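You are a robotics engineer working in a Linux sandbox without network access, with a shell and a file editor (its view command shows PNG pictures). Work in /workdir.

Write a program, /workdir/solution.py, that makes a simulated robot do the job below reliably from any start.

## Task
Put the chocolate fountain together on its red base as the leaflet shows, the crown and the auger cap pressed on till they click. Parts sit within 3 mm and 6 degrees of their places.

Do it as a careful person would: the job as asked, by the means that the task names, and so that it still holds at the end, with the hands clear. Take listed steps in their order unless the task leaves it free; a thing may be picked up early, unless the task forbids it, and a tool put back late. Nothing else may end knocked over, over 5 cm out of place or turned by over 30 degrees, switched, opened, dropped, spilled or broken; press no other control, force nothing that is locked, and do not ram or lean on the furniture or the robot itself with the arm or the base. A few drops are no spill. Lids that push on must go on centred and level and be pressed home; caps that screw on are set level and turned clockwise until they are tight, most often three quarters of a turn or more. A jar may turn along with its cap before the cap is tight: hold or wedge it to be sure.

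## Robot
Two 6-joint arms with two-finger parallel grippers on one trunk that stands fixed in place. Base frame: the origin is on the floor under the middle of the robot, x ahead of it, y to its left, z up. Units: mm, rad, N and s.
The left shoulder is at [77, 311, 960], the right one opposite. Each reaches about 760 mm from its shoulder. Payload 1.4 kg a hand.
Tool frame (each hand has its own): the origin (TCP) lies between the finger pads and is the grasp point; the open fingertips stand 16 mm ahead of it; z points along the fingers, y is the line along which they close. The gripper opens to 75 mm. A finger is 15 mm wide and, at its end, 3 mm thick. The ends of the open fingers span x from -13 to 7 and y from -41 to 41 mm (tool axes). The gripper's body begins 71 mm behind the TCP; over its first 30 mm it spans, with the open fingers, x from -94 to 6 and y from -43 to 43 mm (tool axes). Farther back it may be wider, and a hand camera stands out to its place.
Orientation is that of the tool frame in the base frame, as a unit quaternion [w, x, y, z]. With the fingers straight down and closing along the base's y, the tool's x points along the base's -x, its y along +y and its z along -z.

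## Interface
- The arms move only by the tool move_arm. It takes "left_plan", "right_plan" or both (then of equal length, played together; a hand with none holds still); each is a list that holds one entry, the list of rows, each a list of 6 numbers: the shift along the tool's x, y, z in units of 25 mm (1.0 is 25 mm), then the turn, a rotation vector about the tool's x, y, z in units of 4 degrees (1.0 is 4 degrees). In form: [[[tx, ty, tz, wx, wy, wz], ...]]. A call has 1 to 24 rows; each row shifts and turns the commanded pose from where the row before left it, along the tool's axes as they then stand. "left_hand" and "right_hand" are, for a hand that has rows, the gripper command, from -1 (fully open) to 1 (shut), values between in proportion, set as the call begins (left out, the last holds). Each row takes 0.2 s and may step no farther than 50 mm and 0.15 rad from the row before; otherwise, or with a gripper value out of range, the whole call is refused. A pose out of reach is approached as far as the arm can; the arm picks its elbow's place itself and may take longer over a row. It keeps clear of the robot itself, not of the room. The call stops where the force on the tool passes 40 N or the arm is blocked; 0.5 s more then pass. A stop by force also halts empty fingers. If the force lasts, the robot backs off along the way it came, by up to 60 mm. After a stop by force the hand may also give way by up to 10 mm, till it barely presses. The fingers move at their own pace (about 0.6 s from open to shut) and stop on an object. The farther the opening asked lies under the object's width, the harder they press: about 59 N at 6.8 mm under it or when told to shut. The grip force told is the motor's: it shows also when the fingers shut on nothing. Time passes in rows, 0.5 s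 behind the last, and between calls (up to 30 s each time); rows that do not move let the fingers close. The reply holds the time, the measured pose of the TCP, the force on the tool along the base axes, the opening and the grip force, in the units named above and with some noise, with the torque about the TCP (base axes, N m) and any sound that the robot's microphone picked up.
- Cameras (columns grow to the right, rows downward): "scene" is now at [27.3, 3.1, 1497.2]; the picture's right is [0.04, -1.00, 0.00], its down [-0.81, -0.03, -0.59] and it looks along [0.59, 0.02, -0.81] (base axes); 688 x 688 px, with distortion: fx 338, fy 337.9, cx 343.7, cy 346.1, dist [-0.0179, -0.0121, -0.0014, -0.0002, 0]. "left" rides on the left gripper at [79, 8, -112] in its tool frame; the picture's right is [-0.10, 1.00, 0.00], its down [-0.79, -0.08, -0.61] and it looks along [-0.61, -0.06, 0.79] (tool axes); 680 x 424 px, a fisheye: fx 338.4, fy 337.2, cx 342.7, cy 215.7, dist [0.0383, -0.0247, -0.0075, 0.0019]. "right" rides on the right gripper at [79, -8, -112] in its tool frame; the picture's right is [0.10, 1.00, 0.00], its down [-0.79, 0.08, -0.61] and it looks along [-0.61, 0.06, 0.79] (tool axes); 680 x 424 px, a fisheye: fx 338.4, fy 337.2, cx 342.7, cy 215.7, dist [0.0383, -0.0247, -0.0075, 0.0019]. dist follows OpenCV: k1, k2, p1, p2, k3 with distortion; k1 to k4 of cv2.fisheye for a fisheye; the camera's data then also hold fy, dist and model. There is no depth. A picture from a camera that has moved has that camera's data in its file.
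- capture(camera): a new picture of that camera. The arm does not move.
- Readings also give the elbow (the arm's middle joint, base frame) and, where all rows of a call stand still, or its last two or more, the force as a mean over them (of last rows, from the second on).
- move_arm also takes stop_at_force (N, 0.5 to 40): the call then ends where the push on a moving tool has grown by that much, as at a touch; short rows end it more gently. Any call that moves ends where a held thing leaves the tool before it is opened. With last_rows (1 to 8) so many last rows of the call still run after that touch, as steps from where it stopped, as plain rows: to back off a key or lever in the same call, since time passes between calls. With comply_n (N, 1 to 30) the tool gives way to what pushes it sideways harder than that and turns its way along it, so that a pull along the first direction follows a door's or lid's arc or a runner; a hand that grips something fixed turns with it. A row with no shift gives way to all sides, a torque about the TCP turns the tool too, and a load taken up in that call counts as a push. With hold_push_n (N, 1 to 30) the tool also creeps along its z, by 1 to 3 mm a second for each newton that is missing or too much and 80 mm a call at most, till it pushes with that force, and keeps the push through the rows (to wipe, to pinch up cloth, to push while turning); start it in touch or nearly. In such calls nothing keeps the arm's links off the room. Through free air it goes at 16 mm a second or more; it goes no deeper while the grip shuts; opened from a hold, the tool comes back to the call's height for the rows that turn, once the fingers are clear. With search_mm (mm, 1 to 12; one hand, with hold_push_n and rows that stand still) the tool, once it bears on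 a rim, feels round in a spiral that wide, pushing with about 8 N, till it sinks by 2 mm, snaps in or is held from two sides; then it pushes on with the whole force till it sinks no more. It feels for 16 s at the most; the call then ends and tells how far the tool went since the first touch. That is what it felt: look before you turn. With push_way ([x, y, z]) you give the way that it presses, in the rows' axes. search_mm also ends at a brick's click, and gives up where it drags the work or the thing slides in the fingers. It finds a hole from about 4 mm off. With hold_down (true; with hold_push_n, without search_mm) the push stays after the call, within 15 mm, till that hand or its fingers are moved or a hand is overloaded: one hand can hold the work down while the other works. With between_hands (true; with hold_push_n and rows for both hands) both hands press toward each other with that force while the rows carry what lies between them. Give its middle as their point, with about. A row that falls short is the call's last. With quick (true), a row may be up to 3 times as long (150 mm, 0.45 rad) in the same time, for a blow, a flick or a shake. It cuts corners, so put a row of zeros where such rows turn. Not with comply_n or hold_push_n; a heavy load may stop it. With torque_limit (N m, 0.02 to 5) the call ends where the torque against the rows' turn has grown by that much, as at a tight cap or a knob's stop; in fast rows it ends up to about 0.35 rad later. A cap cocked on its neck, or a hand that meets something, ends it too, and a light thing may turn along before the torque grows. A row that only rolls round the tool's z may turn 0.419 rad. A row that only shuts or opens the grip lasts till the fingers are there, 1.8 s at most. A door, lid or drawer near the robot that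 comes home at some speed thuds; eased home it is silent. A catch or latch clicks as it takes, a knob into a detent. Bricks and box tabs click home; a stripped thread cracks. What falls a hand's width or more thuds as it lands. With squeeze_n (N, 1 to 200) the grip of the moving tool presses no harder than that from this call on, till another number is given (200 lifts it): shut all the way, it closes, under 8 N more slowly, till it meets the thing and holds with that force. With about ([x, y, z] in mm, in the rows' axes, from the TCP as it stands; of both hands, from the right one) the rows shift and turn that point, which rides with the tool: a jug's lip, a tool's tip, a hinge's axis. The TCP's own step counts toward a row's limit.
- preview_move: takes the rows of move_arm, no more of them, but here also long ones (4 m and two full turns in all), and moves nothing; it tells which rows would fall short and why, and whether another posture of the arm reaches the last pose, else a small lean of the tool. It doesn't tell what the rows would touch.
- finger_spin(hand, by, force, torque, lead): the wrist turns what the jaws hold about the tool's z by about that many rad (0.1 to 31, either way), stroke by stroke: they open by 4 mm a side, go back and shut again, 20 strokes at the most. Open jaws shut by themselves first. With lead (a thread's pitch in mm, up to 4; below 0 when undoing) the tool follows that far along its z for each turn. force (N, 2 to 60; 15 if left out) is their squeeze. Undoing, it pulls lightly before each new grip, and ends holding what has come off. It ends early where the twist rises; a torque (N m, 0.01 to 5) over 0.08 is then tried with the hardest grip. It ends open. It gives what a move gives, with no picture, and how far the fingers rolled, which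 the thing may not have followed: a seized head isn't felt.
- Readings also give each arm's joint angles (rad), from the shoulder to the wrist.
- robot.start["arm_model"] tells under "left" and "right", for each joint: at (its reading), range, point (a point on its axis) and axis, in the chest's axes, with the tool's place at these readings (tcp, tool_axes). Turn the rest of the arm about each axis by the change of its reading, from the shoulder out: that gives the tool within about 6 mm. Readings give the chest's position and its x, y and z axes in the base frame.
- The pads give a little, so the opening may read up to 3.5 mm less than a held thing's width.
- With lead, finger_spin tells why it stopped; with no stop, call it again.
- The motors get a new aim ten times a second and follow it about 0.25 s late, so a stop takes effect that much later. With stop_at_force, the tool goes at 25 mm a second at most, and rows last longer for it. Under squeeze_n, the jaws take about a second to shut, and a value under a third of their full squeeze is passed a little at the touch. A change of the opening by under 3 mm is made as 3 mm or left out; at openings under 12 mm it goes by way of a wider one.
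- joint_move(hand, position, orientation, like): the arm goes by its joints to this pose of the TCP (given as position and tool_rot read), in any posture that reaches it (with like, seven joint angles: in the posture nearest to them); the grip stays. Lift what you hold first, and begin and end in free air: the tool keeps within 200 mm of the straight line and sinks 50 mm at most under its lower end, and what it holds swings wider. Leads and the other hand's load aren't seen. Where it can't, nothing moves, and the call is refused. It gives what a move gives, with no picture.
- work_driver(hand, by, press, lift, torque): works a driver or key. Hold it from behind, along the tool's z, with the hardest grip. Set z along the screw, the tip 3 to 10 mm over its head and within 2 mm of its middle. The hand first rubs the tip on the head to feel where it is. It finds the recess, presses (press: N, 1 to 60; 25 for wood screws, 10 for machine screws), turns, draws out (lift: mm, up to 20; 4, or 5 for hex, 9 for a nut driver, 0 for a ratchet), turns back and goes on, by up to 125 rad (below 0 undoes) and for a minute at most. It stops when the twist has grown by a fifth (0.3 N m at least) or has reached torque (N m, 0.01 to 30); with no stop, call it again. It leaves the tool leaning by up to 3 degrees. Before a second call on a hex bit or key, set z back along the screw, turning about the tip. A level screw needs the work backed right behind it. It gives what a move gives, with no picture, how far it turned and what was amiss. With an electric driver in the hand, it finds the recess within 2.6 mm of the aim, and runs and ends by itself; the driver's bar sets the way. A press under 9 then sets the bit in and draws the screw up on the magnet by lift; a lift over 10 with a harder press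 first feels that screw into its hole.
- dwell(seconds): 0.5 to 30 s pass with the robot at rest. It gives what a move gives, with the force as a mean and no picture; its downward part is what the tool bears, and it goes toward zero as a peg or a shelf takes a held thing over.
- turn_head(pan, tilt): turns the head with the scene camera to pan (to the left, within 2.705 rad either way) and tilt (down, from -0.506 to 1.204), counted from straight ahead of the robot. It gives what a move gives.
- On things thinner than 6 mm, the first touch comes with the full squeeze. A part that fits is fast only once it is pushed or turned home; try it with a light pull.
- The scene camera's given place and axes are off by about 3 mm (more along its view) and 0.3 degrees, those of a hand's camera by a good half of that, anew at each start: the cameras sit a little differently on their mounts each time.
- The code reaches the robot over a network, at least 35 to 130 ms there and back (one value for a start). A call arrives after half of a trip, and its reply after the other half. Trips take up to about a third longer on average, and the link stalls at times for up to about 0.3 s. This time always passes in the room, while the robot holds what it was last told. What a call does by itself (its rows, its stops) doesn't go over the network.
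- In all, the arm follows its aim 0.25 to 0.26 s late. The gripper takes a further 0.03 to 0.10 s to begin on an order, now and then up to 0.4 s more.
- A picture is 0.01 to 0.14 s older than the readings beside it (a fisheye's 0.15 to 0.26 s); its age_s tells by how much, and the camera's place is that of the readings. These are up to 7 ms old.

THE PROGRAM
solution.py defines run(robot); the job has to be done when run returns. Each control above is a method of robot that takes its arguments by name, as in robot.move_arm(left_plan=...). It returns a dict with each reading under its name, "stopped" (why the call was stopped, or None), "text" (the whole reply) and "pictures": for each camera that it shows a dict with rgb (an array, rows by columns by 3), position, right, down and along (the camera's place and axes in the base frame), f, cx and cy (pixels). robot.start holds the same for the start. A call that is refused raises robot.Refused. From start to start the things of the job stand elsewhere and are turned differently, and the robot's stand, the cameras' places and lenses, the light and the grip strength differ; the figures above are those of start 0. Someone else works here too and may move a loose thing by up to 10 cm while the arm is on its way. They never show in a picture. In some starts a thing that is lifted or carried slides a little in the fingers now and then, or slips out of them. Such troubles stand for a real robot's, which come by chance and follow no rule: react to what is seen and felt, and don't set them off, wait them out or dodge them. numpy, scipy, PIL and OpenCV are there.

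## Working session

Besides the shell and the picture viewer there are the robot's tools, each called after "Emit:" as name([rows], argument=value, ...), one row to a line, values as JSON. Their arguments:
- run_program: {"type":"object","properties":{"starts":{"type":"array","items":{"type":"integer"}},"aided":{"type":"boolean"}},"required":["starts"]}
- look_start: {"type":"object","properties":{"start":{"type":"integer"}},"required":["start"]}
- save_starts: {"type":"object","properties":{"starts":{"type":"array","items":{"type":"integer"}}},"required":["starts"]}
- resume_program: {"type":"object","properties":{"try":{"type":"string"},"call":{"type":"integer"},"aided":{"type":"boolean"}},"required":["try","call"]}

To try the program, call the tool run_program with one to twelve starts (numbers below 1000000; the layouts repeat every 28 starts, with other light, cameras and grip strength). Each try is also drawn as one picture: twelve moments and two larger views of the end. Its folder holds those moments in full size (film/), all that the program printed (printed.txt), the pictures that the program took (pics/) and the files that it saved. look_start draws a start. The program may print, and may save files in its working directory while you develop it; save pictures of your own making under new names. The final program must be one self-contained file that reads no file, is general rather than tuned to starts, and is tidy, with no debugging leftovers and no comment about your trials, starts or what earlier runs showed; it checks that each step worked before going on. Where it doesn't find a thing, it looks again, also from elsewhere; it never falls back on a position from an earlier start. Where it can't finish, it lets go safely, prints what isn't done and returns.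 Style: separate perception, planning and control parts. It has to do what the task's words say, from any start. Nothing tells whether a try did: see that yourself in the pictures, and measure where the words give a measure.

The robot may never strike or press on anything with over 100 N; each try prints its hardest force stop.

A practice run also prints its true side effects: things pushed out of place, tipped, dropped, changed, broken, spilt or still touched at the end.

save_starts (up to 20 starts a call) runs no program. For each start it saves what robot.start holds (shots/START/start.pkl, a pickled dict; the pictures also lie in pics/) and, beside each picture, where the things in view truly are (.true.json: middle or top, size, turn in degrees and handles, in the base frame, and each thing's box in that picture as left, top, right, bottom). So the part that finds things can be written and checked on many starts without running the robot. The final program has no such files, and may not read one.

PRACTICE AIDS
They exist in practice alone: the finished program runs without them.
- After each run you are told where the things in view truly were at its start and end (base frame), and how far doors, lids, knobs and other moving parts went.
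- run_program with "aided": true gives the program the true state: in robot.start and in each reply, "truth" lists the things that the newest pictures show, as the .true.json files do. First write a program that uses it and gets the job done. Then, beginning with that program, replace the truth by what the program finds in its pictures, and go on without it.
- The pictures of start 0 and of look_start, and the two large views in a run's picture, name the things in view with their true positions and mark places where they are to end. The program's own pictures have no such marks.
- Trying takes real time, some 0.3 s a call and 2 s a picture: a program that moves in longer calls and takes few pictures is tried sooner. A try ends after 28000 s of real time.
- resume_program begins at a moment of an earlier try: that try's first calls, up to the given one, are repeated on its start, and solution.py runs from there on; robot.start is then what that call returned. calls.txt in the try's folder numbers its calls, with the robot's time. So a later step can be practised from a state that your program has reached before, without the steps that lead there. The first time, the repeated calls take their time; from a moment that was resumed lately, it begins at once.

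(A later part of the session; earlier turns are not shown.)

View /workdir/runs/042_start116/film.png

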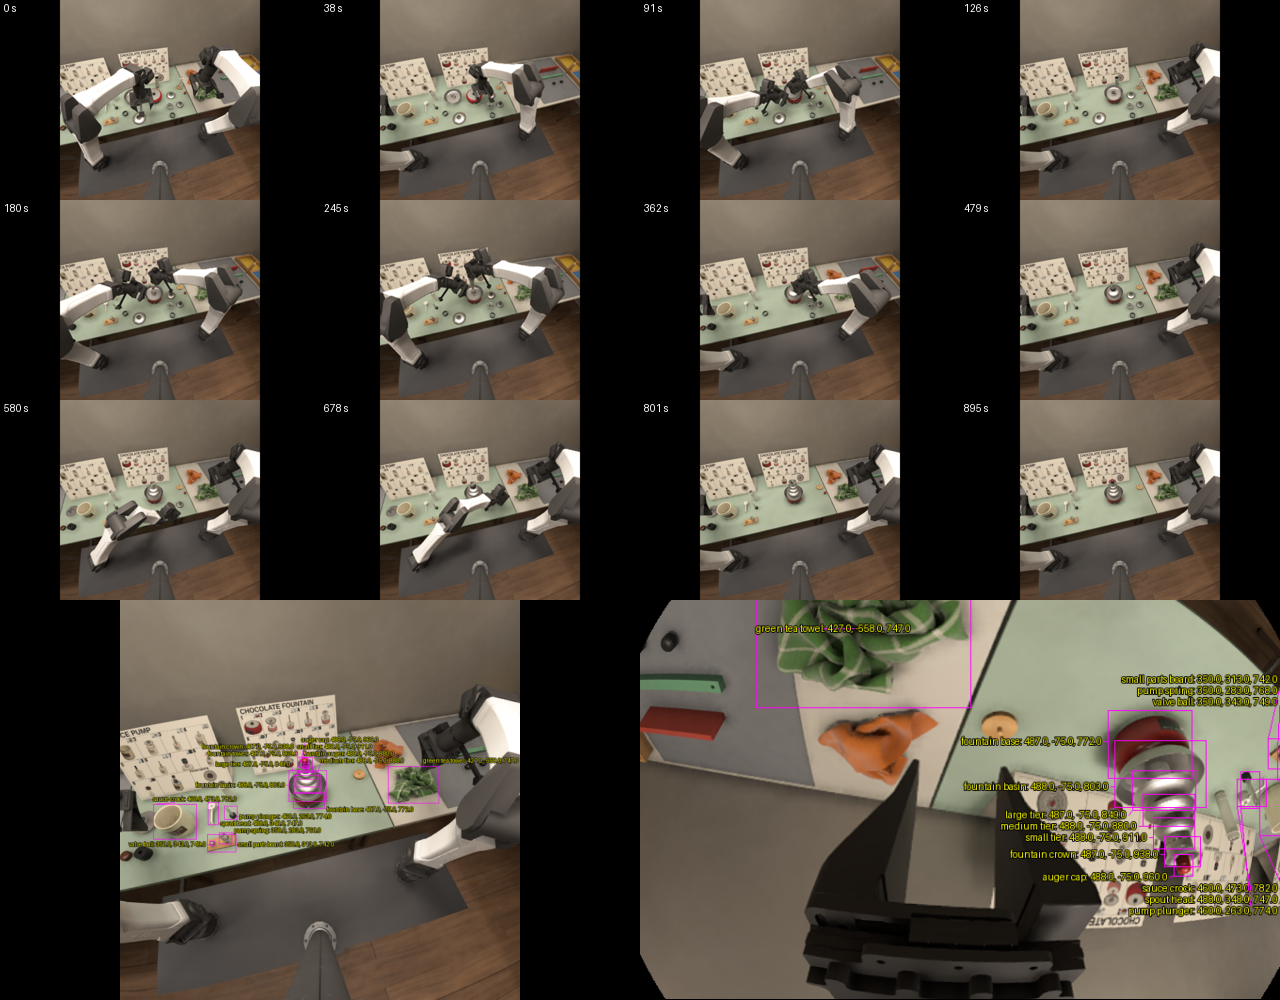

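Emit:
run_program(starts=[122,123,124,125,126,127,128,129])

```text
start 122: the program ran to its end; ended at 967 s after 716 calls; force stops 0; side effects: none; picture: runs/043_start122/film.png
truly, at the start (base frame, mm): fountain base middle [544.0, -18.0, 772.0], turned 162.0 degrees; fountain basin middle [575.0, 178.0, 745.0], turned -91.0 degrees; fountain auger middle [618.0, -256.0, 819.0], turned -84.0 degrees; fountain tower middle [498.0, -275.0, 797.0], turned -34.0 degrees; large tier middle [402.0, 182.0, 743.0], turned -63.0 degrees; tier spacer middle [400.0, -65.0, 738.0], turned 81.0 degrees; medium tier middle [525.0, -167.0, 743.0], turned -90.0 degrees; tier spacer middle [386.0, 8.0, 738.0], turned 123.0 degrees; small tier middle [378.0, -269.0, 743.0], turned -62.0 degrees; fountain crown middle [400.0, -163.0, 742.0], turned 60.0 degrees; auger cap middle [557.0, -316.0, 742.0], turned -171.0 degrees; green tea towel middle [477.0, -508.0, 747.0], its own corners [[456.0, -419.0, 731.0], [415.0, -475.0, 731.0], [550.0, -587.0, 731.0], [575.0, -461.0, 732.0]], 27% lying open; pump spring middle [400.0, 333.0, 768.0], turned -90.0 degrees; small parts board middle [400.0, 363.0, 742.0], turned -90.0 degrees; pump plunger middle [510.0, 313.0, 774.0], turned -90.0 degrees; valve ball middle [400.0, 393.0, 749.0], turned -90.0 degrees
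truly, at the end (base frame, mm): fountain base middle [544.0, -18.0, 772.0], turned 162.0 degrees; fountain basin middle [545.0, -18.0, 803.0], turned -116.0 degrees; fountain tower middle [546.0, -18.0, 869.0], turned -25.0 degrees; large tier middle [545.0, -18.0, 849.0], turned -77.0 degrees; medium tier middle [546.0, -18.0, 880.0], turned -108.0 degrees; small tier middle [545.0, -18.0, 911.0], turned -43.0 degrees; fountain crown middle [546.0, -18.0, 938.0], turned 48.0 degrees; auger cap middle [545.0, -18.0, 961.0], turned -79.0 degrees; pump spring middle [400.0, 333.0, 768.0], turned -90.0 degrees; valve ball middle [400.0, 393.0, 749.0], turned -90.0 degrees; small parts board middle [400.0, 363.0, 742.0], turned -90.0 degrees; green tea towel middle [477.0, -508.0, 747.0], its own corners [[456.0, -419.0, 731.0], [415.0, -475.0, 731.0], [550.0, -587.0, 731.0], [575.0, -461.0, 732.0]], 27% lying open; sauce crock middle [510.0, 523.0, 782.0], turned -90.0 degrees; pump plunger middle [510.0, 313.0, 774.0], turned -90.0 degrees; spout head middle [538.0, 397.0, 747.0], turned -90.0 degrees; pump barrel middle [600.0, 312.0, 794.0], turned -90.0 degrees
All parts are mounted.

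start 123: the program ran to its end; ended at 919 s after 684 calls; force stops 0; side effects: none; picture: runs/043_start123/film.png
truly, at the start (base frame, mm): fountain base middle [530.0, -15.0, 772.0], turned -87.0 degrees; fountain basin middle [533.0, 173.0, 745.0], turned -89.0 degrees; fountain auger middle [564.0, -279.0, 819.0], turned -95.0 degrees; fountain tower middle [489.0, -290.0, 797.0], turned 48.0 degrees; large tier middle [365.0, 183.0, 743.0], turned -103.0 degrees; tier spacer middle [334.0, 43.0, 738.0], turned -5.0 degrees; medium tier middle [491.0, -171.0, 743.0], turned -79.0 degrees; tier spacer middle [313.0, -67.0, 738.0], turned -132.0 degrees; small tier middle [345.0, -304.0, 743.0], turned 41.0 degrees; fountain crown middle [384.0, -187.0, 742.0], turned 124.0 degrees; auger cap middle [653.0, -261.0, 742.0], turned 94.0 degrees; pump spring middle [350.0, 333.0, 768.0], turned -90.0 degrees; pump plunger middle [460.0, 313.0, 774.0], turned -90.0 degrees; small parts board middle [350.0, 363.0, 742.0], turned -90.0 degrees; peg stand middle [564.0, -279.0, 741.0], turned -95.0 degrees; valve ball middle [350.0, 393.0, 749.0], turned -90.0 degrees
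truly, at the end (base frame, mm): fountain base middle [530.0, -15.0, 772.0], turned -87.0 degrees; fountain basin middle [531.0, -15.0, 803.0], turned -107.0 degrees; fountain auger middle [531.0, -15.0, 881.0], turned -59.0 degrees; fountain tower middle [531.0, -15.0, 869.0], turned 113.0 degrees; large tier middle [531.0, -15.0, 849.0], turned -104.0 degrees; medium tier middle [531.0, -15.0, 880.0], turned -104.0 degrees; small tier middle [531.0, -15.0, 912.0], turned 60.0 degrees; fountain crown middle [531.0, -15.0, 938.0], turned 106.0 degrees; auger cap middle [531.0, -15.0, 961.0], turned 142.0 degrees; pump spring middle [350.0, 333.0, 768.0], turned -90.0 degrees; valve ball middle [350.0, 393.0, 749.0], turned -90.0 degrees; small parts board middle [350.0, 363.0, 742.0], turned -90.0 degrees; sauce crock middle [460.0, 523.0, 782.0], turned -90.0 degrees; green tea towel middle [427.0, -508.0, 747.0], its own corners [[406.0, -419.0, 731.0], [365.0, -475.0, 731.0], [500.0, -587.0, 731.0], [525.0, -461.0, 732.0]], 27% lying open; pump plunger middle [460.0, 313.0, 774.0], turned -90.0 degrees; spout head middle [488.0, 397.0, 747.0], turned -90.0 degrees
All parts are mounted.

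start 124: the program ran to its end; ended at 856 s after 704 calls; force stops 0; side effects: none; picture: runs/043_start124/film.png
truly, at the start (base frame, mm): fountain base middle [543.0, -18.0, 772.0], turned -89.0 degrees; fountain basin middle [578.0, 166.0, 745.0], turned -87.0 degrees; fountain auger middle [597.0, -228.0, 819.0], turned -102.0 degrees; fountain tower middle [526.0, -259.0, 797.0], turned -87.0 degrees; large tier middle [397.0, 184.0, 743.0], turned -166.0 degrees; tier spacer middle [380.0, -125.0, 738.0], turned 24.0 degrees; medium tier middle [488.0, -157.0, 743.0], turned 6.0 degrees; tier spacer middle [412.0, 1.0, 738.0], turned 130.0 degrees; small tier middle [428.0, -286.0, 743.0], turned -88.0 degrees; fountain crown middle [313.0, -229.0, 742.0], turned 151.0 degrees; auger cap middle [572.0, -316.0, 742.0], turned -135.0 degrees; pump spring middle [400.0, 333.0, 768.0], turned -90.0 degrees; valve ball middle [400.0, 393.0, 749.0], turned -90.0 degrees; small parts board middle [400.0, 363.0, 742.0], turned -90.0 degrees; sauce crock middle [510.0, 523.0, 782.0], turned -90.0 degrees; pump plunger middle [510.0, 313.0, 774.0], turned -90.0 degrees
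truly, at the end (base frame, mm): fountain base middle [544.0, -18.0, 772.0], turned -89.0 degrees; fountain basin middle [544.0, -18.0, 803.0], turned -105.0 degrees; fountain auger middle [544.0, -19.0, 881.0], turned -66.0 degrees; fountain tower middle [545.0, -18.0, 869.0], turned -45.0 degrees; large tier middle [545.0, -18.0, 849.0], turned -178.0 degrees; medium tier middle [545.0, -18.0, 880.0], turned 53.0 degrees; small tier middle [545.0, -18.0, 912.0], turned 26.0 degrees; fountain crown middle [545.0, -18.0, 938.0], turned 158.0 degrees; auger cap middle [544.0, -19.0, 961.0], turned -69.0 degrees; valve ball middle [400.0, 393.0, 749.0], turned -90.0 degrees; pump spring middle [400.0, 333.0, 768.0], turned -90.0 degrees; small parts board middle [400.0, 363.0, 742.0], turned -90.0 degrees; green tea towel middle [477.0, -508.0, 747.0], its own corners [[456.0, -419.0, 731.0], [415.0, -475.0, 731.0], [550.0, -587.0, 731.0], [575.0, -461.0, 732.0]], 27% lying open; sauce crock middle [510.0, 523.0, 782.0], turned -90.0 degrees; pump plunger middle [510.0, 313.0, 774.0], turned -90.0 degrees; spout head middle [538.0, 397.0, 747.0], turned -90.0 degrees
All parts are mounted.

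start 125: the program ran to its end; ended at 874 s after 679 calls; force stops 0; side effects: none; picture: runs/043_start125/film.png
truly, at the start (base frame, mm): fountain base middle [446.0, 32.0, 772.0], turned -87.0 degrees; fountain basin middle [479.0, 234.0, 745.0], turned -88.0 degrees; fountain auger middle [492.0, -240.0, 819.0], turned -95.0 degrees; fountain tower middle [519.0, -100.0, 797.0], turned 104.0 degrees; large tier middle [312.0, 228.0, 743.0], turned -90.0 degrees; tier spacer middle [311.0, 2.0, 738.0], turned -110.0 degrees; medium tier middle [415.0, -135.0, 743.0], turned -100.0 degrees; tier spacer middle [235.0, 48.0, 738.0], turned 80.0 degrees; small tier middle [265.0, -237.0, 743.0], turned 6.0 degrees; fountain crown middle [292.0, -109.0, 742.0], turned 74.0 degrees; auger cap middle [298.0, 74.0, 742.0], turned -54.0 degrees; peg stand middle [492.0, -240.0, 741.0], turned -95.0 degrees; green tea towel middle [377.0, -458.0, 747.0], its own corners [[356.0, -369.0, 731.0], [315.0, -425.0, 731.0], [450.0, -537.0, 731.0], [475.0, -411.0, 732.0]], 27% lying open; pump spring middle [300.0, 383.0, 768.0], turned -90.0 degrees; orange napkin middle [600.0, -431.0, 748.0], its own corners [[635.0, -424.0, 731.0], [678.0, -464.0, 738.0], [665.0, -472.0, 734.0], [519.0, -329.0, 731.0]], 23% lying open; pump plunger middle [410.0, 363.0, 774.0], turned -90.0 degrees
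truly, at the end (base frame, mm): fountain base middle [446.0, 32.0, 772.0], turned -87.0 degrees; fountain basin middle [446.0, 32.0, 803.0], turned -165.0 degrees; fountain auger middle [446.0, 31.0, 881.0], turned -51.0 degrees; large tier middle [446.0, 32.0, 849.0], turned -106.0 degrees; medium tier middle [446.0, 32.0, 880.0], turned -105.0 degrees; small tier middle [447.0, 32.0, 912.0], turned 90.0 degrees; fountain crown middle [446.0, 32.0, 938.0], turned 92.0 degrees; auger cap middle [446.0, 31.0, 961.0], turned -35.0 degrees; pump spring middle [300.0, 383.0, 768.0], turned -90.0 degrees; valve ball middle [300.0, 443.0, 749.0], turned -90.0 degrees; green tea towel middle [377.0, -458.0, 747.0], its own corners [[356.0, -369.0, 731.0], [315.0, -425.0, 731.0], [450.0, -537.0, 731.0], [475.0, -411.0, 732.0]], 27% lying open; small parts board middle [300.0, 413.0, 742.0], turned -90.0 degrees; pump plunger middle [410.0, 363.0, 774.0], turned -90.0 degrees; sauce crock middle [410.0, 573.0, 782.0], turned -90.0 degrees; spout head middle [438.0, 447.0, 747.0], turned -90.0 degrees; pump barrel middle [500.0, 362.0, 794.0], turned -90.0 degrees
All parts are mounted.

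start 126: the program ran to its end; ended at 976 s after 738 calls; force stops 0; side effects: none; picture: runs/043_start126/film.png
truly, at the start (base frame, mm): fountain base middle [520.0, 90.0, 772.0], turned 94.0 degrees; fountain basin middle [547.0, 266.0, 745.0], turned -90.0 degrees; fountain auger middle [583.0, -141.0, 819.0], turned -80.0 degrees; fountain tower middle [457.0, -204.0, 797.0], turned 170.0 degrees; large tier middle [357.0, 285.0, 743.0], turned -160.0 degrees; tier spacer middle [299.0, 146.0, 738.0], turned -117.0 degrees; medium tier middle [467.0, -76.0, 743.0], turned -3.0 degrees; tier spacer middle [327.0, 65.0, 738.0], turned -146.0 degrees; small tier middle [345.0, -121.0, 743.0], turned 161.0 degrees; fountain crown middle [367.0, -14.0, 742.0], turned 81.0 degrees; auger cap middle [582.0, -55.0, 742.0], turned -120.0 degrees; green tea towel middle [427.0, -408.0, 747.0], its own corners [[406.0, -319.0, 731.0], [365.0, -375.0, 731.0], [500.0, -487.0, 731.0], [525.0, -361.0, 732.0]], 27% lying open; pump spring middle [350.0, 433.0, 768.0], turned -90.0 degrees; peg stand middle [583.0, -141.0, 741.0], turned -80.0 degrees; pump plunger middle [460.0, 413.0, 774.0], turned -90.0 degrees; small parts board middle [350.0, 463.0, 742.0], turned -90.0 degrees
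truly, at the end (base frame, mm): fountain base middle [520.0, 90.0, 772.0], turned 94.0 degrees; fountain basin middle [521.0, 90.0, 803.0], turned -144.0 degrees; fountain auger middle [520.0, 90.0, 881.0], turned -9.0 degrees; fountain tower middle [521.0, 91.0, 869.0], turned -173.0 degrees; large tier middle [520.0, 91.0, 849.0], turned -145.0 degrees; medium tier middle [520.0, 91.0, 880.0], turned 6.0 degrees; small tier middle [522.0, 91.0, 911.0], turned 139.0 degrees; fountain crown middle [521.0, 91.0, 938.0], turned 117.0 degrees; auger cap middle [520.0, 90.0, 961.0], turned -178.0 degrees; pump spring middle [350.0, 433.0, 768.0], turned -90.0 degrees; valve ball middle [350.0, 493.0, 749.0], turned -90.0 degrees; small parts board middle [350.0, 463.0, 742.0], turned -90.0 degrees; green tea towel middle [427.0, -408.0, 747.0], its own corners [[406.0, -319.0, 731.0], [365.0, -375.0, 731.0], [500.0, -487.0, 731.0], [525.0, -361.0, 732.0]], 27% lying open; pump plunger middle [460.0, 413.0, 774.0], turned -90.0 degrees; pump barrel middle [550.0, 412.0, 794.0], turned -90.0 degrees; sauce crock middle [460.0, 623.0, 782.0], turned -90.0 degrees
Trouble: the left arm stopped short: stopped in row 5 (left hand): the held thing left the tool; the commanded pose is now the measured one
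All parts are mounted.

start 127: the program ran to its end; ended at 887 s after 657 calls; force stops 0; side effects: none; picture: runs/043_start127/film.png
truly, at the start (base frame, mm): fountain base middle [539.0, -15.0, 772.0], turned -80.0 degrees; fountain basin middle [508.0, 172.0, 745.0], turned -89.0 degrees; fountain auger middle [554.0, -270.0, 819.0], turned -83.0 degrees; fountain tower middle [685.0, -280.0, 797.0], turned 94.0 degrees; large tier middle [336.0, 177.0, 743.0], turned -67.0 degrees; tier spacer middle [345.0, 28.0, 738.0], turned 139.0 degrees; medium tier middle [489.0, -171.0, 743.0], turned -78.0 degrees; tier spacer middle [347.0, -80.0, 738.0], turned -175.0 degrees; small tier middle [446.0, -300.0, 743.0], turned -22.0 degrees; fountain crown middle [323.0, -177.0, 742.0], turned -157.0 degrees; auger cap middle [366.0, -245.0, 742.0], turned -45.0 degrees; peg stand middle [554.0, -270.0, 741.0], turned -83.0 degrees; green tea towel middle [427.0, -508.0, 747.0], its own corners [[406.0, -419.0, 731.0], [365.0, -475.0, 731.0], [500.0, -587.0, 731.0], [525.0, -461.0, 732.0]], 27% lying open; pump spring middle [350.0, 333.0, 768.0], turned -90.0 degrees; pump plunger middle [460.0, 313.0, 774.0], turned -90.0 degrees; small parts board middle [350.0, 363.0, 742.0], turned -90.0 degrees
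truly, at the end (base frame, mm): fountain base middle [539.0, -15.0, 772.0], turned -80.0 degrees; fountain basin middle [540.0, -15.0, 803.0], turned -88.0 degrees; fountain auger middle [539.0, -15.0, 881.0], turned -50.0 degrees; fountain tower middle [540.0, -15.0, 869.0], turned 123.0 degrees; large tier middle [540.0, -15.0, 849.0], turned -87.0 degrees; medium tier middle [539.0, -15.0, 880.0], turned -96.0 degrees; small tier middle [540.0, -15.0, 911.0], turned 98.0 degrees; fountain crown middle [540.0, -15.0, 938.0], turned -163.0 degrees; auger cap middle [539.0, -15.0, 961.0], turned 75.0 degrees; valve ball middle [350.0, 393.0, 749.0], turned -90.0 degrees; pump spring middle [350.0, 333.0, 768.0], turned -90.0 degrees; sauce crock middle [460.0, 523.0, 782.0], turned -90.0 degrees; small parts board middle [350.0, 363.0, 742.0], turned -90.0 degrees; green tea towel middle [427.0, -508.0, 747.0], its own corners [[406.0, -419.0, 731.0], [365.0, -475.0, 731.0], [500.0, -587.0, 731.0], [525.0, -461.0, 732.0]], 27% lying open; pump plunger middle [460.0, 313.0, 774.0], turned -90.0 degrees; spout head middle [488.0, 397.0, 747.0], turned -90.0 degrees
All parts are mounted.

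start 128: the program ran to its end; ended at 920 s after 713 calls; force stops 0; side effects: none; picture: runs/043_start128/film.png
truly, at the start (base frame, mm): fountain base middle [555.0, 85.0, 772.0], turned 109.0 degrees; fountain basin middle [580.0, 267.0, 745.0], turned -90.0 degrees; fountain auger middle [650.0, -175.0, 819.0], turned -102.0 degrees; fountain tower middle [455.0, -172.0, 797.0], turned -76.0 degrees; large tier middle [420.0, 334.0, 743.0], turned -179.0 degrees; tier spacer middle [400.0, 108.0, 738.0], turned 172.0 degrees; medium tier middle [521.0, -74.0, 743.0], turned -97.0 degrees; tier spacer middle [374.0, 187.0, 738.0], turned -147.0 degrees; small tier middle [368.0, -151.0, 743.0], turned 30.0 degrees; fountain crown middle [373.0, -39.0, 742.0], turned 103.0 degrees; auger cap middle [620.0, -87.0, 742.0], turned -176.0 degrees; pump spring middle [400.0, 433.0, 768.0], turned -90.0 degrees; valve ball middle [400.0, 493.0, 749.0], turned -90.0 degrees; small parts board middle [400.0, 463.0, 742.0], turned -90.0 degrees; pump plunger middle [510.0, 413.0, 774.0], turned -90.0 degrees; sauce crock middle [510.0, 623.0, 782.0], turned -90.0 degrees
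truly, at the end (base frame, mm): fountain base middle [555.0, 85.0, 772.0], turned 109.0 degrees; fountain basin middle [556.0, 85.0, 803.0], turned -144.0 degrees; fountain auger middle [555.0, 85.0, 881.0], turned -67.0 degrees; fountain tower middle [556.0, 85.0, 869.0], turned -63.0 degrees; large tier middle [556.0, 85.0, 849.0], turned 98.0 degrees; medium tier middle [557.0, 85.0, 880.0], turned -103.0 degrees; small tier middle [556.0, 85.0, 912.0], turned 48.0 degrees; fountain crown middle [556.0, 85.0, 938.0], turned 91.0 degrees; auger cap middle [555.0, 85.0, 961.0], turned 136.0 degrees; pump spring middle [400.0, 433.0, 768.0], turned -90.0 degrees; valve ball middle [400.0, 493.0, 749.0], turned -90.0 degrees; small parts board middle [400.0, 463.0, 742.0], turned -90.0 degrees; green tea towel middle [477.0, -408.0, 747.0], its own corners [[456.0, -319.0, 731.0], [415.0, -375.0, 731.0], [550.0, -487.0, 731.0], [575.0, -361.0, 732.0]], 27% lying open; pump plunger middle [510.0, 413.0, 774.0], turned -90.0 degrees; sauce crock middle [510.0, 623.0, 782.0], turned -90.0 degrees; pump barrel middle [600.0, 412.0, 794.0], turned -90.0 degrees
All parts are mounted.

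start 129: the program ran to its end; ended at 1061 s after 755 calls; force stops 0; side effects: none; picture: runs/043_start129/film.png
truly, at the start (base frame, mm): fountain base middle [427.0, 44.0, 772.0], turned 99.0 degrees; fountain basin middle [386.0, 244.0, 745.0], turned -88.0 degrees; fountain auger middle [466.0, -145.0, 819.0], turned -93.0 degrees; fountain tower middle [383.0, -94.0, 797.0], turned -61.0 degrees; large tier middle [220.0, 282.0, 743.0], turned 179.0 degrees; tier spacer middle [261.0, 4.0, 738.0], turned -50.0 degrees; medium tier middle [360.0, -240.0, 743.0], turned -5.0 degrees; tier spacer middle [274.0, 111.0, 738.0], turned -28.0 degrees; small tier middle [204.0, -210.0, 743.0], turned 121.0 degrees; fountain crown middle [295.0, -101.0, 742.0], turned -107.0 degrees; auger cap middle [209.0, 102.0, 742.0], turned 61.0 degrees; green tea towel middle [327.0, -458.0, 747.0], its own corners [[306.0, -369.0, 731.0], [265.0, -425.0, 731.0], [400.0, -537.0, 731.0], [425.0, -411.0, 732.0]], 27% lying open; pump plunger middle [360.0, 363.0, 774.0], turned -90.0 degrees; pump barrel middle [450.0, 363.0, 794.0], turned -90.0 degrees; pump spring middle [250.0, 383.0, 768.0], turned -90.0 degrees; leaflet middle [639.0, 33.0, 863.0], turned -90.0 degrees
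truly, at the end (base frame, mm): fountain base middle [428.0, 44.0, 772.0], turned 99.0 degrees; fountain basin middle [428.0, 44.0, 803.0], turned -74.0 degrees; fountain auger middle [427.0, 43.0, 881.0], turned -64.0 degrees; fountain tower middle [428.0, 44.0, 869.0], turned -88.0 degrees; large tier middle [428.0, 44.0, 849.0], turned 99.0 degrees; medium tier middle [428.0, 44.0, 880.0], turned -16.0 degrees; small tier middle [428.0, 44.0, 912.0], turned 51.0 degrees; fountain crown middle [428.0, 44.0, 938.0], turned -88.0 degrees; auger cap middle [427.0, 43.0, 961.0], turned 68.0 degrees; pump spring middle [250.0, 383.0, 768.0], turned -90.0 degrees; green tea towel middle [327.0, -458.0, 747.0], its own corners [[306.0, -369.0, 731.0], [265.0, -425.0, 731.0], [400.0, -537.0, 731.0], [425.0, -411.0, 732.0]], 27% lying open; pump plunger middle [360.0, 363.0, 774.0], turned -90.0 degrees; valve ball middle [250.0, 443.0, 749.0], turned -90.0 degrees; sauce crock middle [360.0, 573.0, 782.0], turned -90.0 degrees; pump barrel middle [450.0, 363.0, 794.0], turned -90.0 degrees; spout head middle [388.0, 448.0, 747.0], turned -90.0 degrees
Trouble: the right arm stopped short: stopped in row 5 (right hand): the held thing left the tool; the commanded pose is now the measured one
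All parts are mounted.
```

```bash
cd /workdir && ls && cmp solution.py dev/final_042.py && echo same && wc -l solution.py
```

```text
build.sh
dev
pics
runs
shots
solution.py
src
start0
same
2153 solution.py
```

Emit:
run_program(starts=[130,131,132,133,134,135,136,137])

```text
start 130: the program ran to its end; ended at 951 s after 730 calls; force stops 0; side effects: none; picture: runs/044_start130/film.png
truly, at the start (base frame, mm): fountain base middle [440.0, 64.0, 772.0], turned -90.0 degrees; fountain basin middle [490.0, 244.0, 745.0], turned -91.0 degrees; fountain auger middle [521.0, -66.0, 819.0], turned -62.0 degrees; fountain tower middle [462.0, -184.0, 797.0], turned 72.0 degrees; large tier middle [322.0, 305.0, 743.0], turned -165.0 degrees; tier spacer middle [294.0, 111.0, 738.0], turned 59.0 degrees; medium tier middle [415.0, -89.0, 743.0], turned -98.0 degrees; tier spacer middle [292.0, 4.0, 738.0], turned -89.0 degrees; small tier middle [282.0, -177.0, 743.0], turned 143.0 degrees; fountain crown middle [274.0, -74.0, 742.0], turned -66.0 degrees; auger cap middle [549.0, 31.0, 742.0], turned -55.0 degrees; green tea towel middle [377.0, -408.0, 747.0], its own corners [[356.0, -319.0, 731.0], [315.0, -375.0, 731.0], [450.0, -487.0, 731.0], [475.0, -361.0, 732.0]], 27% lying open; pump spring middle [300.0, 433.0, 768.0], turned -90.0 degrees; pump plunger middle [410.0, 413.0, 774.0], turned -90.0 degrees; pump barrel middle [500.0, 412.0, 794.0], turned -90.0 degrees; peg stand middle [521.0, -66.0, 741.0], turned -62.0 degrees
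truly, at the end (base frame, mm): fountain base middle [440.0, 64.0, 772.0], turned -90.0 degrees; fountain basin middle [440.0, 65.0, 803.0], turned -139.0 degrees; fountain auger middle [440.0, 64.0, 881.0], turned -60.0 degrees; fountain tower middle [440.0, 65.0, 869.0], turned 89.0 degrees; large tier middle [440.0, 64.0, 849.0], turned -169.0 degrees; medium tier middle [440.0, 64.0, 880.0], turned -121.0 degrees; small tier middle [440.0, 65.0, 912.0], turned -168.0 degrees; fountain crown middle [440.0, 65.0, 938.0], turned -32.0 degrees; auger cap middle [440.0, 64.0, 961.0], turned -44.0 degrees; pump spring middle [300.0, 433.0, 768.0], turned -90.0 degrees; valve ball middle [300.0, 493.0, 749.0], turned -90.0 degrees; pump plunger middle [410.0, 413.0, 774.0], turned -90.0 degrees; green tea towel middle [377.0, -408.0, 747.0], its own corners [[356.0, -319.0, 731.0], [315.0, -375.0, 731.0], [450.0, -487.0, 731.0], [475.0, -361.0, 732.0]], 27% lying open; small parts board middle [300.0, 463.0, 742.0], turned -90.0 degrees; pump barrel middle [500.0, 412.0, 794.0], turned -90.0 degrees; spout head middle [438.0, 497.0, 747.0], turned -90.0 degrees
All parts are mounted.

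start 131: the program ran to its end; ended at 957 s after 730 calls; force stops 0; side effects: none; picture: runs/044_start131/film.png
truly, at the start (base frame, mm): fountain base middle [494.0, 42.0, 772.0], turned -94.0 degrees; fountain basin middle [521.0, 224.0, 745.0], turned -89.0 degrees; fountain auger middle [573.0, -236.0, 819.0], turned -93.0 degrees; fountain tower middle [326.0, -203.0, 797.0], turned 94.0 degrees; large tier middle [342.0, 213.0, 743.0], turned 174.0 degrees; tier spacer middle [304.0, 14.0, 738.0], turned -132.0 degrees; medium tier middle [500.0, -110.0, 743.0], turned -91.0 degrees; tier spacer middle [312.0, 105.0, 738.0], turned -175.0 degrees; small tier middle [426.0, -232.0, 743.0], turned -7.0 degrees; fountain crown middle [394.0, -78.0, 742.0], turned -177.0 degrees; auger cap middle [598.0, -51.0, 742.0], turned 175.0 degrees; pump spring middle [350.0, 383.0, 768.0], turned -90.0 degrees; peg stand middle [573.0, -236.0, 741.0], turned -93.0 degrees; green tea towel middle [427.0, -458.0, 747.0], its own corners [[406.0, -369.0, 731.0], [365.0, -425.0, 731.0], [500.0, -537.0, 731.0], [525.0, -411.0, 732.0]], 27% lying open; pump plunger middle [460.0, 363.0, 774.0], turned -90.0 degrees; small parts board middle [350.0, 413.0, 742.0], turned -90.0 degrees
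truly, at the end (base frame, mm): fountain base middle [494.0, 42.0, 772.0], turned -94.0 degrees; fountain basin middle [494.0, 43.0, 803.0], turned -126.0 degrees; fountain auger middle [495.0, 42.0, 881.0], turned -25.0 degrees; fountain tower middle [494.0, 43.0, 869.0], turned 116.0 degrees; large tier middle [494.0, 42.0, 849.0], turned -179.0 degrees; medium tier middle [494.0, 42.0, 880.0], turned -61.0 degrees; small tier middle [494.0, 42.0, 912.0], turned 0.0 degrees; fountain crown middle [494.0, 43.0, 938.0], turned 148.0 degrees; auger cap middle [495.0, 42.0, 961.0], turned -114.0 degrees; pump spring middle [350.0, 383.0, 768.0], turned -90.0 degrees; valve ball middle [350.0, 443.0, 749.0], turned -90.0 degrees; small parts board middle [350.0, 413.0, 742.0], turned -90.0 degrees; green tea towel middle [427.0, -458.0, 747.0], its own corners [[406.0, -369.0, 731.0], [365.0, -425.0, 731.0], [500.0, -537.0, 731.0], [525.0, -411.0, 732.0]], 27% lying open; pump plunger middle [460.0, 363.0, 774.0], turned -90.0 degrees; sauce crock middle [460.0, 573.0, 782.0], turned -90.0 degrees; spout head middle [488.0, 447.0, 747.0], turned -90.0 degrees
All parts are mounted.

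start 132: the program ran to its end; ended at 990 s after 784 calls; force stops 0; side effects: none; picture: runs/044_start132/film.png
truly, at the start (base frame, mm): fountain base middle [413.0, 44.0, 772.0], turned -94.0 degrees; fountain basin middle [431.0, 227.0, 745.0], turned -93.0 degrees; fountain auger middle [450.0, -227.0, 819.0], turned -110.0 degrees; fountain tower middle [358.0, -241.0, 797.0], turned 36.0 degrees; large tier middle [244.0, 234.0, 743.0], turned -122.0 degrees; tier spacer middle [273.0, -72.0, 738.0], turned -68.0 degrees; medium tier middle [388.0, -106.0, 743.0], turned -83.0 degrees; tier spacer middle [220.0, 5.0, 738.0], turned -114.0 degrees; small tier middle [266.0, -230.0, 743.0], turned -84.0 degrees; fountain crown middle [188.0, -112.0, 742.0], turned 3.0 degrees; auger cap middle [481.0, -92.0, 742.0], turned 58.0 degrees; peg stand middle [450.0, -227.0, 741.0], turned -110.0 degrees; pump plunger middle [360.0, 363.0, 774.0], turned -90.0 degrees; leaflet middle [634.0, -59.0, 863.0], turned -91.0 degrees; green tea towel middle [327.0, -458.0, 747.0], its own corners [[306.0, -369.0, 731.0], [265.0, -425.0, 731.0], [400.0, -537.0, 731.0], [425.0, -411.0, 732.0]], 27% lying open; pump barrel middle [450.0, 362.0, 794.0], turned -90.0 degrees
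truly, at the end (base frame, mm): fountain base middle [414.0, 44.0, 772.0], turned -94.0 degrees; fountain basin middle [414.0, 44.0, 803.0], turned -88.0 degrees; fountain auger middle [414.0, 44.0, 881.0], turned -99.0 degrees; fountain tower middle [414.0, 44.0, 869.0], turned 48.0 degrees; large tier middle [413.0, 44.0, 849.0], turned -159.0 degrees; medium tier middle [414.0, 44.0, 880.0], turned -102.0 degrees; small tier middle [415.0, 44.0, 912.0], turned -42.0 degrees; fountain crown middle [414.0, 44.0, 938.0], turned -3.0 degrees; auger cap middle [414.0, 44.0, 961.0], turned 106.0 degrees; pump spring middle [250.0, 383.0, 768.0], turned -90.0 degrees; green tea towel middle [327.0, -458.0, 747.0], its own corners [[306.0, -369.0, 731.0], [265.0, -425.0, 731.0], [400.0, -537.0, 731.0], [425.0, -411.0, 732.0]], 27% lying open; pump plunger middle [360.0, 363.0, 774.0], turned -90.0 degrees; valve ball middle [250.0, 443.0, 749.0], turned -90.0 degrees; sauce crock middle [360.0, 573.0, 782.0], turned -90.0 degrees; pump barrel middle [450.0, 362.0, 794.0], turned -90.0 degrees; spout head middle [388.0, 447.0, 747.0], turned -90.0 degrees
All parts are mounted.

start 133: the program ran to its end; ended at 1015 s after 775 calls; force stops 0; side effects: none; picture: runs/044_start133/film.png
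truly, at the start (base frame, mm): fountain base middle [398.0, 39.0, 772.0], turned -86.0 degrees; fountain basin middle [430.0, 229.0, 745.0], turned -92.0 degrees; fountain auger middle [527.0, -222.0, 819.0], turned -94.0 degrees; fountain tower middle [416.0, -241.0, 797.0], turned 100.0 degrees; large tier middle [236.0, 188.0, 743.0], turned -174.0 degrees; tier spacer middle [227.0, 300.0, 738.0], turned 140.0 degrees; medium tier middle [382.0, -143.0, 743.0], turned -162.0 degrees; tier spacer middle [260.0, -49.0, 738.0], turned 107.0 degrees; small tier middle [254.0, -254.0, 743.0], turned 15.0 degrees; fountain crown middle [275.0, 44.0, 742.0], turned 79.0 degrees; auger cap middle [230.0, -184.0, 742.0], turned 9.0 degrees; peg stand middle [527.0, -222.0, 741.0], turned -94.0 degrees; green tea towel middle [327.0, -458.0, 747.0], its own corners [[306.0, -369.0, 731.0], [265.0, -425.0, 731.0], [400.0, -537.0, 731.0], [425.0, -411.0, 732.0]], 27% lying open; leaflet middle [639.0, 37.0, 863.0], turned -89.0 degrees; pump plunger middle [360.0, 363.0, 774.0], turned -90.0 degrees; pump spring middle [250.0, 383.0, 768.0], turned -90.0 degrees
truly, at the end (base frame, mm): fountain base middle [398.0, 39.0, 772.0], turned -86.0 degrees; fountain basin middle [399.0, 39.0, 803.0], turned 157.0 degrees; fountain auger middle [398.0, 40.0, 881.0], turned -77.0 degrees; fountain tower middle [399.0, 39.0, 869.0], turned -165.0 degrees; large tier middle [398.0, 39.0, 849.0], turned 149.0 degrees; medium tier middle [399.0, 39.0, 880.0], turned 174.0 degrees; small tier middle [398.0, 39.0, 912.0], turned 91.0 degrees; fountain crown middle [399.0, 39.0, 938.0], turned 19.0 degrees; auger cap middle [398.0, 40.0, 961.0], turned 40.0 degrees; green tea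 towel middle [327.0, -458.0, 747.0], its own corners [[306.0, -369.0, 731.0], [265.0, -425.0, 731.0], [400.0, -537.0, 731.0], [425.0, -411.0, 732.0]], 27% lying open; pump spring middle [250.0, 383.0, 768.0], turned -90.0 degrees; valve ball middle [250.0, 443.0, 749.0], turned -90.0 degrees; pump plunger middle [360.0, 363.0, 774.0], turned -90.0 degrees; sauce crock middle [360.0, 573.0, 782.0], turned -90.0 degrees; pump barrel middle [450.0, 362.0, 794.0], turned -90.0 degrees; spout head middle [388.0, 447.0, 747.0], turned -90.0 degrees
Trouble: the basin is not where it was
Trouble: the tower has slid in the fingers
All parts are mounted.

start 134: the program ran to its end; ended at 902 s after 688 calls; force stops 0; side effects: none; picture: runs/044_start134/film.png
truly, at the start (base frame, mm): fountain base middle [417.0, 43.0, 772.0], turned -84.0 degrees; fountain basin middle [462.0, 239.0, 745.0], turned -92.0 degrees; fountain auger middle [544.0, -215.0, 819.0], turned -85.0 degrees; fountain tower middle [532.0, -122.0, 797.0], turned 52.0 degrees; large tier middle [276.0, 240.0, 743.0], turned 98.0 degrees; tier spacer middle [277.0, 85.0, 738.0], turned -176.0 degrees; medium tier middle [423.0, -122.0, 743.0], turned 114.0 degrees; tier spacer middle [238.0, -52.0, 738.0], turned -138.0 degrees; small tier middle [400.0, -280.0, 743.0], turned 12.0 degrees; fountain crown middle [281.0, -171.0, 742.0], turned -40.0 degrees; auger cap middle [558.0, 73.0, 742.0], turned 74.0 degrees; peg stand middle [544.0, -215.0, 741.0], turned -85.0 degrees; pump spring middle [300.0, 383.0, 768.0], turned -90.0 degrees; pump plunger middle [410.0, 363.0, 774.0], turned -90.0 degrees; green tea towel middle [377.0, -458.0, 747.0], its own corners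 [[356.0, -369.0, 731.0], [315.0, -425.0, 731.0], [450.0, -537.0, 731.0], [475.0, -411.0, 732.0]], 27% lying open; pump barrel middle [500.0, 362.0, 794.0], turned -90.0 degrees
truly, at the end (base frame, mm): fountain base middle [418.0, 43.0, 772.0], turned -84.0 degrees; fountain basin middle [418.0, 42.0, 803.0], turned -163.0 degrees; fountain auger middle [417.0, 43.0, 881.0], turned -29.0 degrees; fountain tower middle [418.0, 43.0, 869.0], turned 83.0 degrees; large tier middle [418.0, 42.0, 849.0], turned 87.0 degrees; medium tier middle [418.0, 43.0, 880.0], turned 114.0 degrees; small tier middle [418.0, 43.0, 912.0], turned 42.0 degrees; fountain crown middle [418.0, 43.0, 938.0], turned -9.0 degrees; auger cap middle [417.0, 43.0, 961.0], turned 89.0 degrees; pump spring middle [300.0, 383.0, 768.0], turned -90.0 degrees; valve ball middle [300.0, 443.0, 749.0], turned -90.0 degrees; green tea towel middle [377.0, -458.0, 747.0], its own corners [[356.0, -369.0, 731.0], [315.0, -425.0, 731.0], [450.0, -537.0, 731.0], [475.0, -411.0, 732.0]], 27% lying open; small parts board middle [300.0, 413.0, 742.0], turned -90.0 degrees; pump plunger middle [410.0, 363.0, 774.0], turned -90.0 degrees; sauce crock middle [410.0, 573.0, 782.0], turned -90.0 degrees; pump barrel middle [500.0, 362.0, 794.0], turned -90.0 degrees
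All parts are mounted.

start 135: the program ran to its end; ended at 879 s after 675 calls; force stops 0; side effects: none; picture: runs/044_start135/film.png
truly, at the start (base frame, mm): fountain base middle [458.0, 78.0, 772.0], turned -80.0 degrees; fountain basin middle [480.0, 268.0, 745.0], turned -90.0 degrees; fountain auger middle [524.0, -92.0, 819.0], turned -85.0 degrees; fountain tower middle [279.0, -130.0, 797.0], turned -133.0 degrees; large tier middle [301.0, 278.0, 743.0], turned -63.0 degrees; tier spacer middle [334.0, 38.0, 738.0], turned 72.0 degrees; medium tier middle [434.0, -122.0, 743.0], turned 89.0 degrees; tier spacer middle [287.0, 104.0, 738.0], turned -180.0 degrees; small tier middle [297.0, -221.0, 743.0], turned 109.0 degrees; fountain crown middle [283.0, -44.0, 742.0], turned -79.0 degrees; auger cap middle [575.0, -191.0, 742.0], turned 177.0 degrees; pump spring middle [300.0, 433.0, 768.0], turned -90.0 degrees; pump plunger middle [410.0, 413.0, 774.0], turned -90.0 degrees; green tea towel middle [377.0, -408.0, 747.0], its own corners [[356.0, -319.0, 731.0], [315.0, -375.0, 731.0], [450.0, -487.0, 731.0], [475.0, -361.0, 732.0]], 27% lying open; peg stand middle [524.0, -92.0, 741.0], turned -85.0 degrees; pump barrel middle [500.0, 413.0, 794.0], turned -90.0 degrees
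truly, at the end (base frame, mm): fountain base middle [459.0, 78.0, 772.0], turned -80.0 degrees; fountain basin middle [459.0, 77.0, 803.0], turned 176.0 degrees; fountain auger middle [458.0, 77.0, 881.0], turned -85.0 degrees; fountain tower middle [460.0, 78.0, 869.0], turned -97.0 degrees; large tier middle [459.0, 77.0, 849.0], turned -71.0 degrees; medium tier middle [459.0, 78.0, 880.0], turned 146.0 degrees; small tier middle [460.0, 78.0, 912.0], turned -172.0 degrees; fountain crown middle [460.0, 78.0, 938.0], turned -43.0 degrees; auger cap middle [458.0, 77.0, 961.0], turned -105.0 degrees; pump spring middle [300.0, 433.0, 768.0], turned -90.0 degrees; valve ball middle [300.0, 493.0, 749.0], turned -90.0 degrees; pump plunger middle [410.0, 413.0, 774.0], turned -90.0 degrees; small parts board middle [300.0, 463.0, 742.0], turned -90.0 degrees; green tea towel middle [377.0, -408.0, 747.0], its own corners [[356.0, -319.0, 731.0], [315.0, -375.0, 731.0], [450.0, -487.0, 731.0], [475.0, -361.0, 732.0]], 27% lying open; pump barrel middle [500.0, 413.0, 794.0], turned -90.0 degrees; spout head middle [438.0, 498.0, 747.0], turned -90.0 degrees
All parts are mounted.

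start 136: the program ran to its end; ended at 890 s after 685 calls; force stops 0; side effects: none; picture: runs/044_start136/film.png
truly, at the start (base frame, mm): fountain base middle [440.0, -17.0, 772.0], turned -90.0 degrees; fountain basin middle [452.0, 179.0, 745.0], turned -89.0 degrees; fountain auger middle [553.0, -216.0, 819.0], turned -96.0 degrees; fountain tower middle [445.0, -314.0, 797.0], turned -15.0 degrees; large tier middle [276.0, 156.0, 743.0], turned -111.0 degrees; tier spacer middle [327.0, 39.0, 738.0], turned -164.0 degrees; medium tier middle [444.0, -163.0, 743.0], turned -175.0 degrees; tier spacer middle [282.0, -59.0, 738.0], turned -101.0 degrees; small tier middle [357.0, -276.0, 743.0], turned -178.0 degrees; fountain crown middle [293.0, -142.0, 742.0], turned -96.0 degrees; auger cap middle [489.0, -247.0, 742.0], turned 153.0 degrees; green tea towel middle [377.0, -508.0, 747.0], its own corners [[356.0, -419.0, 731.0], [315.0, -475.0, 731.0], [450.0, -587.0, 731.0], [475.0, -461.0, 732.0]], 27% lying open; peg stand middle [553.0, -216.0, 741.0], turned -96.0 degrees; pump spring middle [300.0, 333.0, 768.0], turned -90.0 degrees; pump plunger middle [410.0, 313.0, 774.0], turned -90.0 degrees; small parts board middle [300.0, 363.0, 742.0], turned -90.0 degrees
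truly, at the end (base frame, mm): fountain base middle [440.0, -18.0, 772.0], turned -90.0 degrees; fountain basin middle [441.0, -17.0, 803.0], turned -77.0 degrees; fountain auger middle [440.0, -18.0, 881.0], turned -53.0 degrees; large tier middle [441.0, -18.0, 849.0], turned -141.0 degrees; medium tier middle [442.0, -18.0, 880.0], turned -150.0 degrees; small tier middle [441.0, -18.0, 912.0], turned 171.0 degrees; fountain crown middle [441.0, -17.0, 938.0], turned -83.0 degrees; auger cap middle [440.0, -18.0, 961.0], turned -141.0 degrees; sauce crock middle [410.0, 523.0, 782.0], turned -90.0 degrees; pump spring middle [300.0, 333.0, 768.0], turned -90.0 degrees; valve ball middle [300.0, 393.0, 749.0], turned -90.0 degrees; green tea towel middle [377.0, -508.0, 747.0], its own corners [[356.0, -419.0, 731.0], [315.0, -475.0, 731.0], [450.0, -587.0, 731.0], [475.0, -461.0, 732.0]], 27% lying open; small parts board middle [300.0, 363.0, 742.0], turned -90.0 degrees; pump plunger middle [410.0, 313.0, 774.0], turned -90.0 degrees; spout head middle [438.0, 397.0, 747.0], turned -90.0 degrees; pump barrel middle [500.0, 312.0, 794.0], turned -90.0 degrees
All parts are mounted.

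start 137: the program ran to its end; ended at 900 s after 692 calls; force stops 0; side effects: none; picture: runs/044_start137/film.png
truly, at the start (base frame, mm): fountain base middle [494.0, -18.0, 772.0], turned -109.0 degrees; fountain basin middle [567.0, 182.0, 745.0], turned -80.0 degrees; fountain auger middle [558.0, -280.0, 819.0], turned -69.0 degrees; fountain tower middle [643.0, -82.0, 797.0], turned -176.0 degrees; large tier middle [390.0, 159.0, 743.0], turned -98.0 degrees; tier spacer middle [319.0, 34.0, 738.0], turned -132.0 degrees; medium tier middle [476.0, -171.0, 743.0], turned -91.0 degrees; tier spacer middle [343.0, -52.0, 738.0], turned 29.0 degrees; small tier middle [348.0, -274.0, 743.0], turned 157.0 degrees; fountain crown middle [368.0, -178.0, 742.0], turned -67.0 degrees; auger cap middle [468.0, -283.0, 742.0], turned -144.0 degrees; peg stand middle [558.0, -280.0, 741.0], turned -69.0 degrees; pump spring middle [400.0, 333.0, 768.0], turned -90.0 degrees; green tea towel middle [477.0, -508.0, 747.0], its own corners [[456.0, -419.0, 731.0], [415.0, -475.0, 731.0], [550.0, -587.0, 731.0], [575.0, -461.0, 732.0]], 27% lying open; small parts board middle [400.0, 363.0, 742.0], turned -90.0 degrees; pump plunger middle [510.0, 313.0, 774.0], turned -90.0 degrees
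truly, at the end (base frame, mm): fountain base middle [494.0, -18.0, 772.0], turned -109.0 degrees; fountain basin middle [495.0, -18.0, 803.0], turned -122.0 degrees; fountain auger middle [494.0, -19.0, 881.0], turned -26.0 degrees; fountain tower middle [495.0, -19.0, 869.0], turned 174.0 degrees; large tier middle [494.0, -19.0, 849.0], turned -88.0 degrees; medium tier middle [495.0, -19.0, 880.0], turned -109.0 degrees; small tier middle [495.0, -18.0, 912.0], turned 180.0 degrees; fountain crown middle [495.0, -19.0, 938.0], turned -79.0 degrees; auger cap middle [494.0, -19.0, 961.0], turned -30.0 degrees; valve ball middle [400.0, 393.0, 749.0], turned -90.0 degrees; pump spring middle [400.0, 333.0, 768.0], turned -90.0 degrees; small parts board middle [400.0, 363.0, 742.0], turned -90.0 degrees; sauce crock middle [510.0, 523.0, 782.0], turned -90.0 degrees; green tea towel middle [477.0, -508.0, 747.0], its own corners [[456.0, -419.0, 731.0], [415.0, -475.0, 731.0], [550.0, -587.0, 731.0], [575.0, -461.0, 732.0]], 27% lying open; pump plunger middle [510.0, 313.0, 774.0], turned -90.0 degrees; spout head middle [538.0, 397.0, 747.0], turned -90.0 degrees
All parts are mounted.
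```

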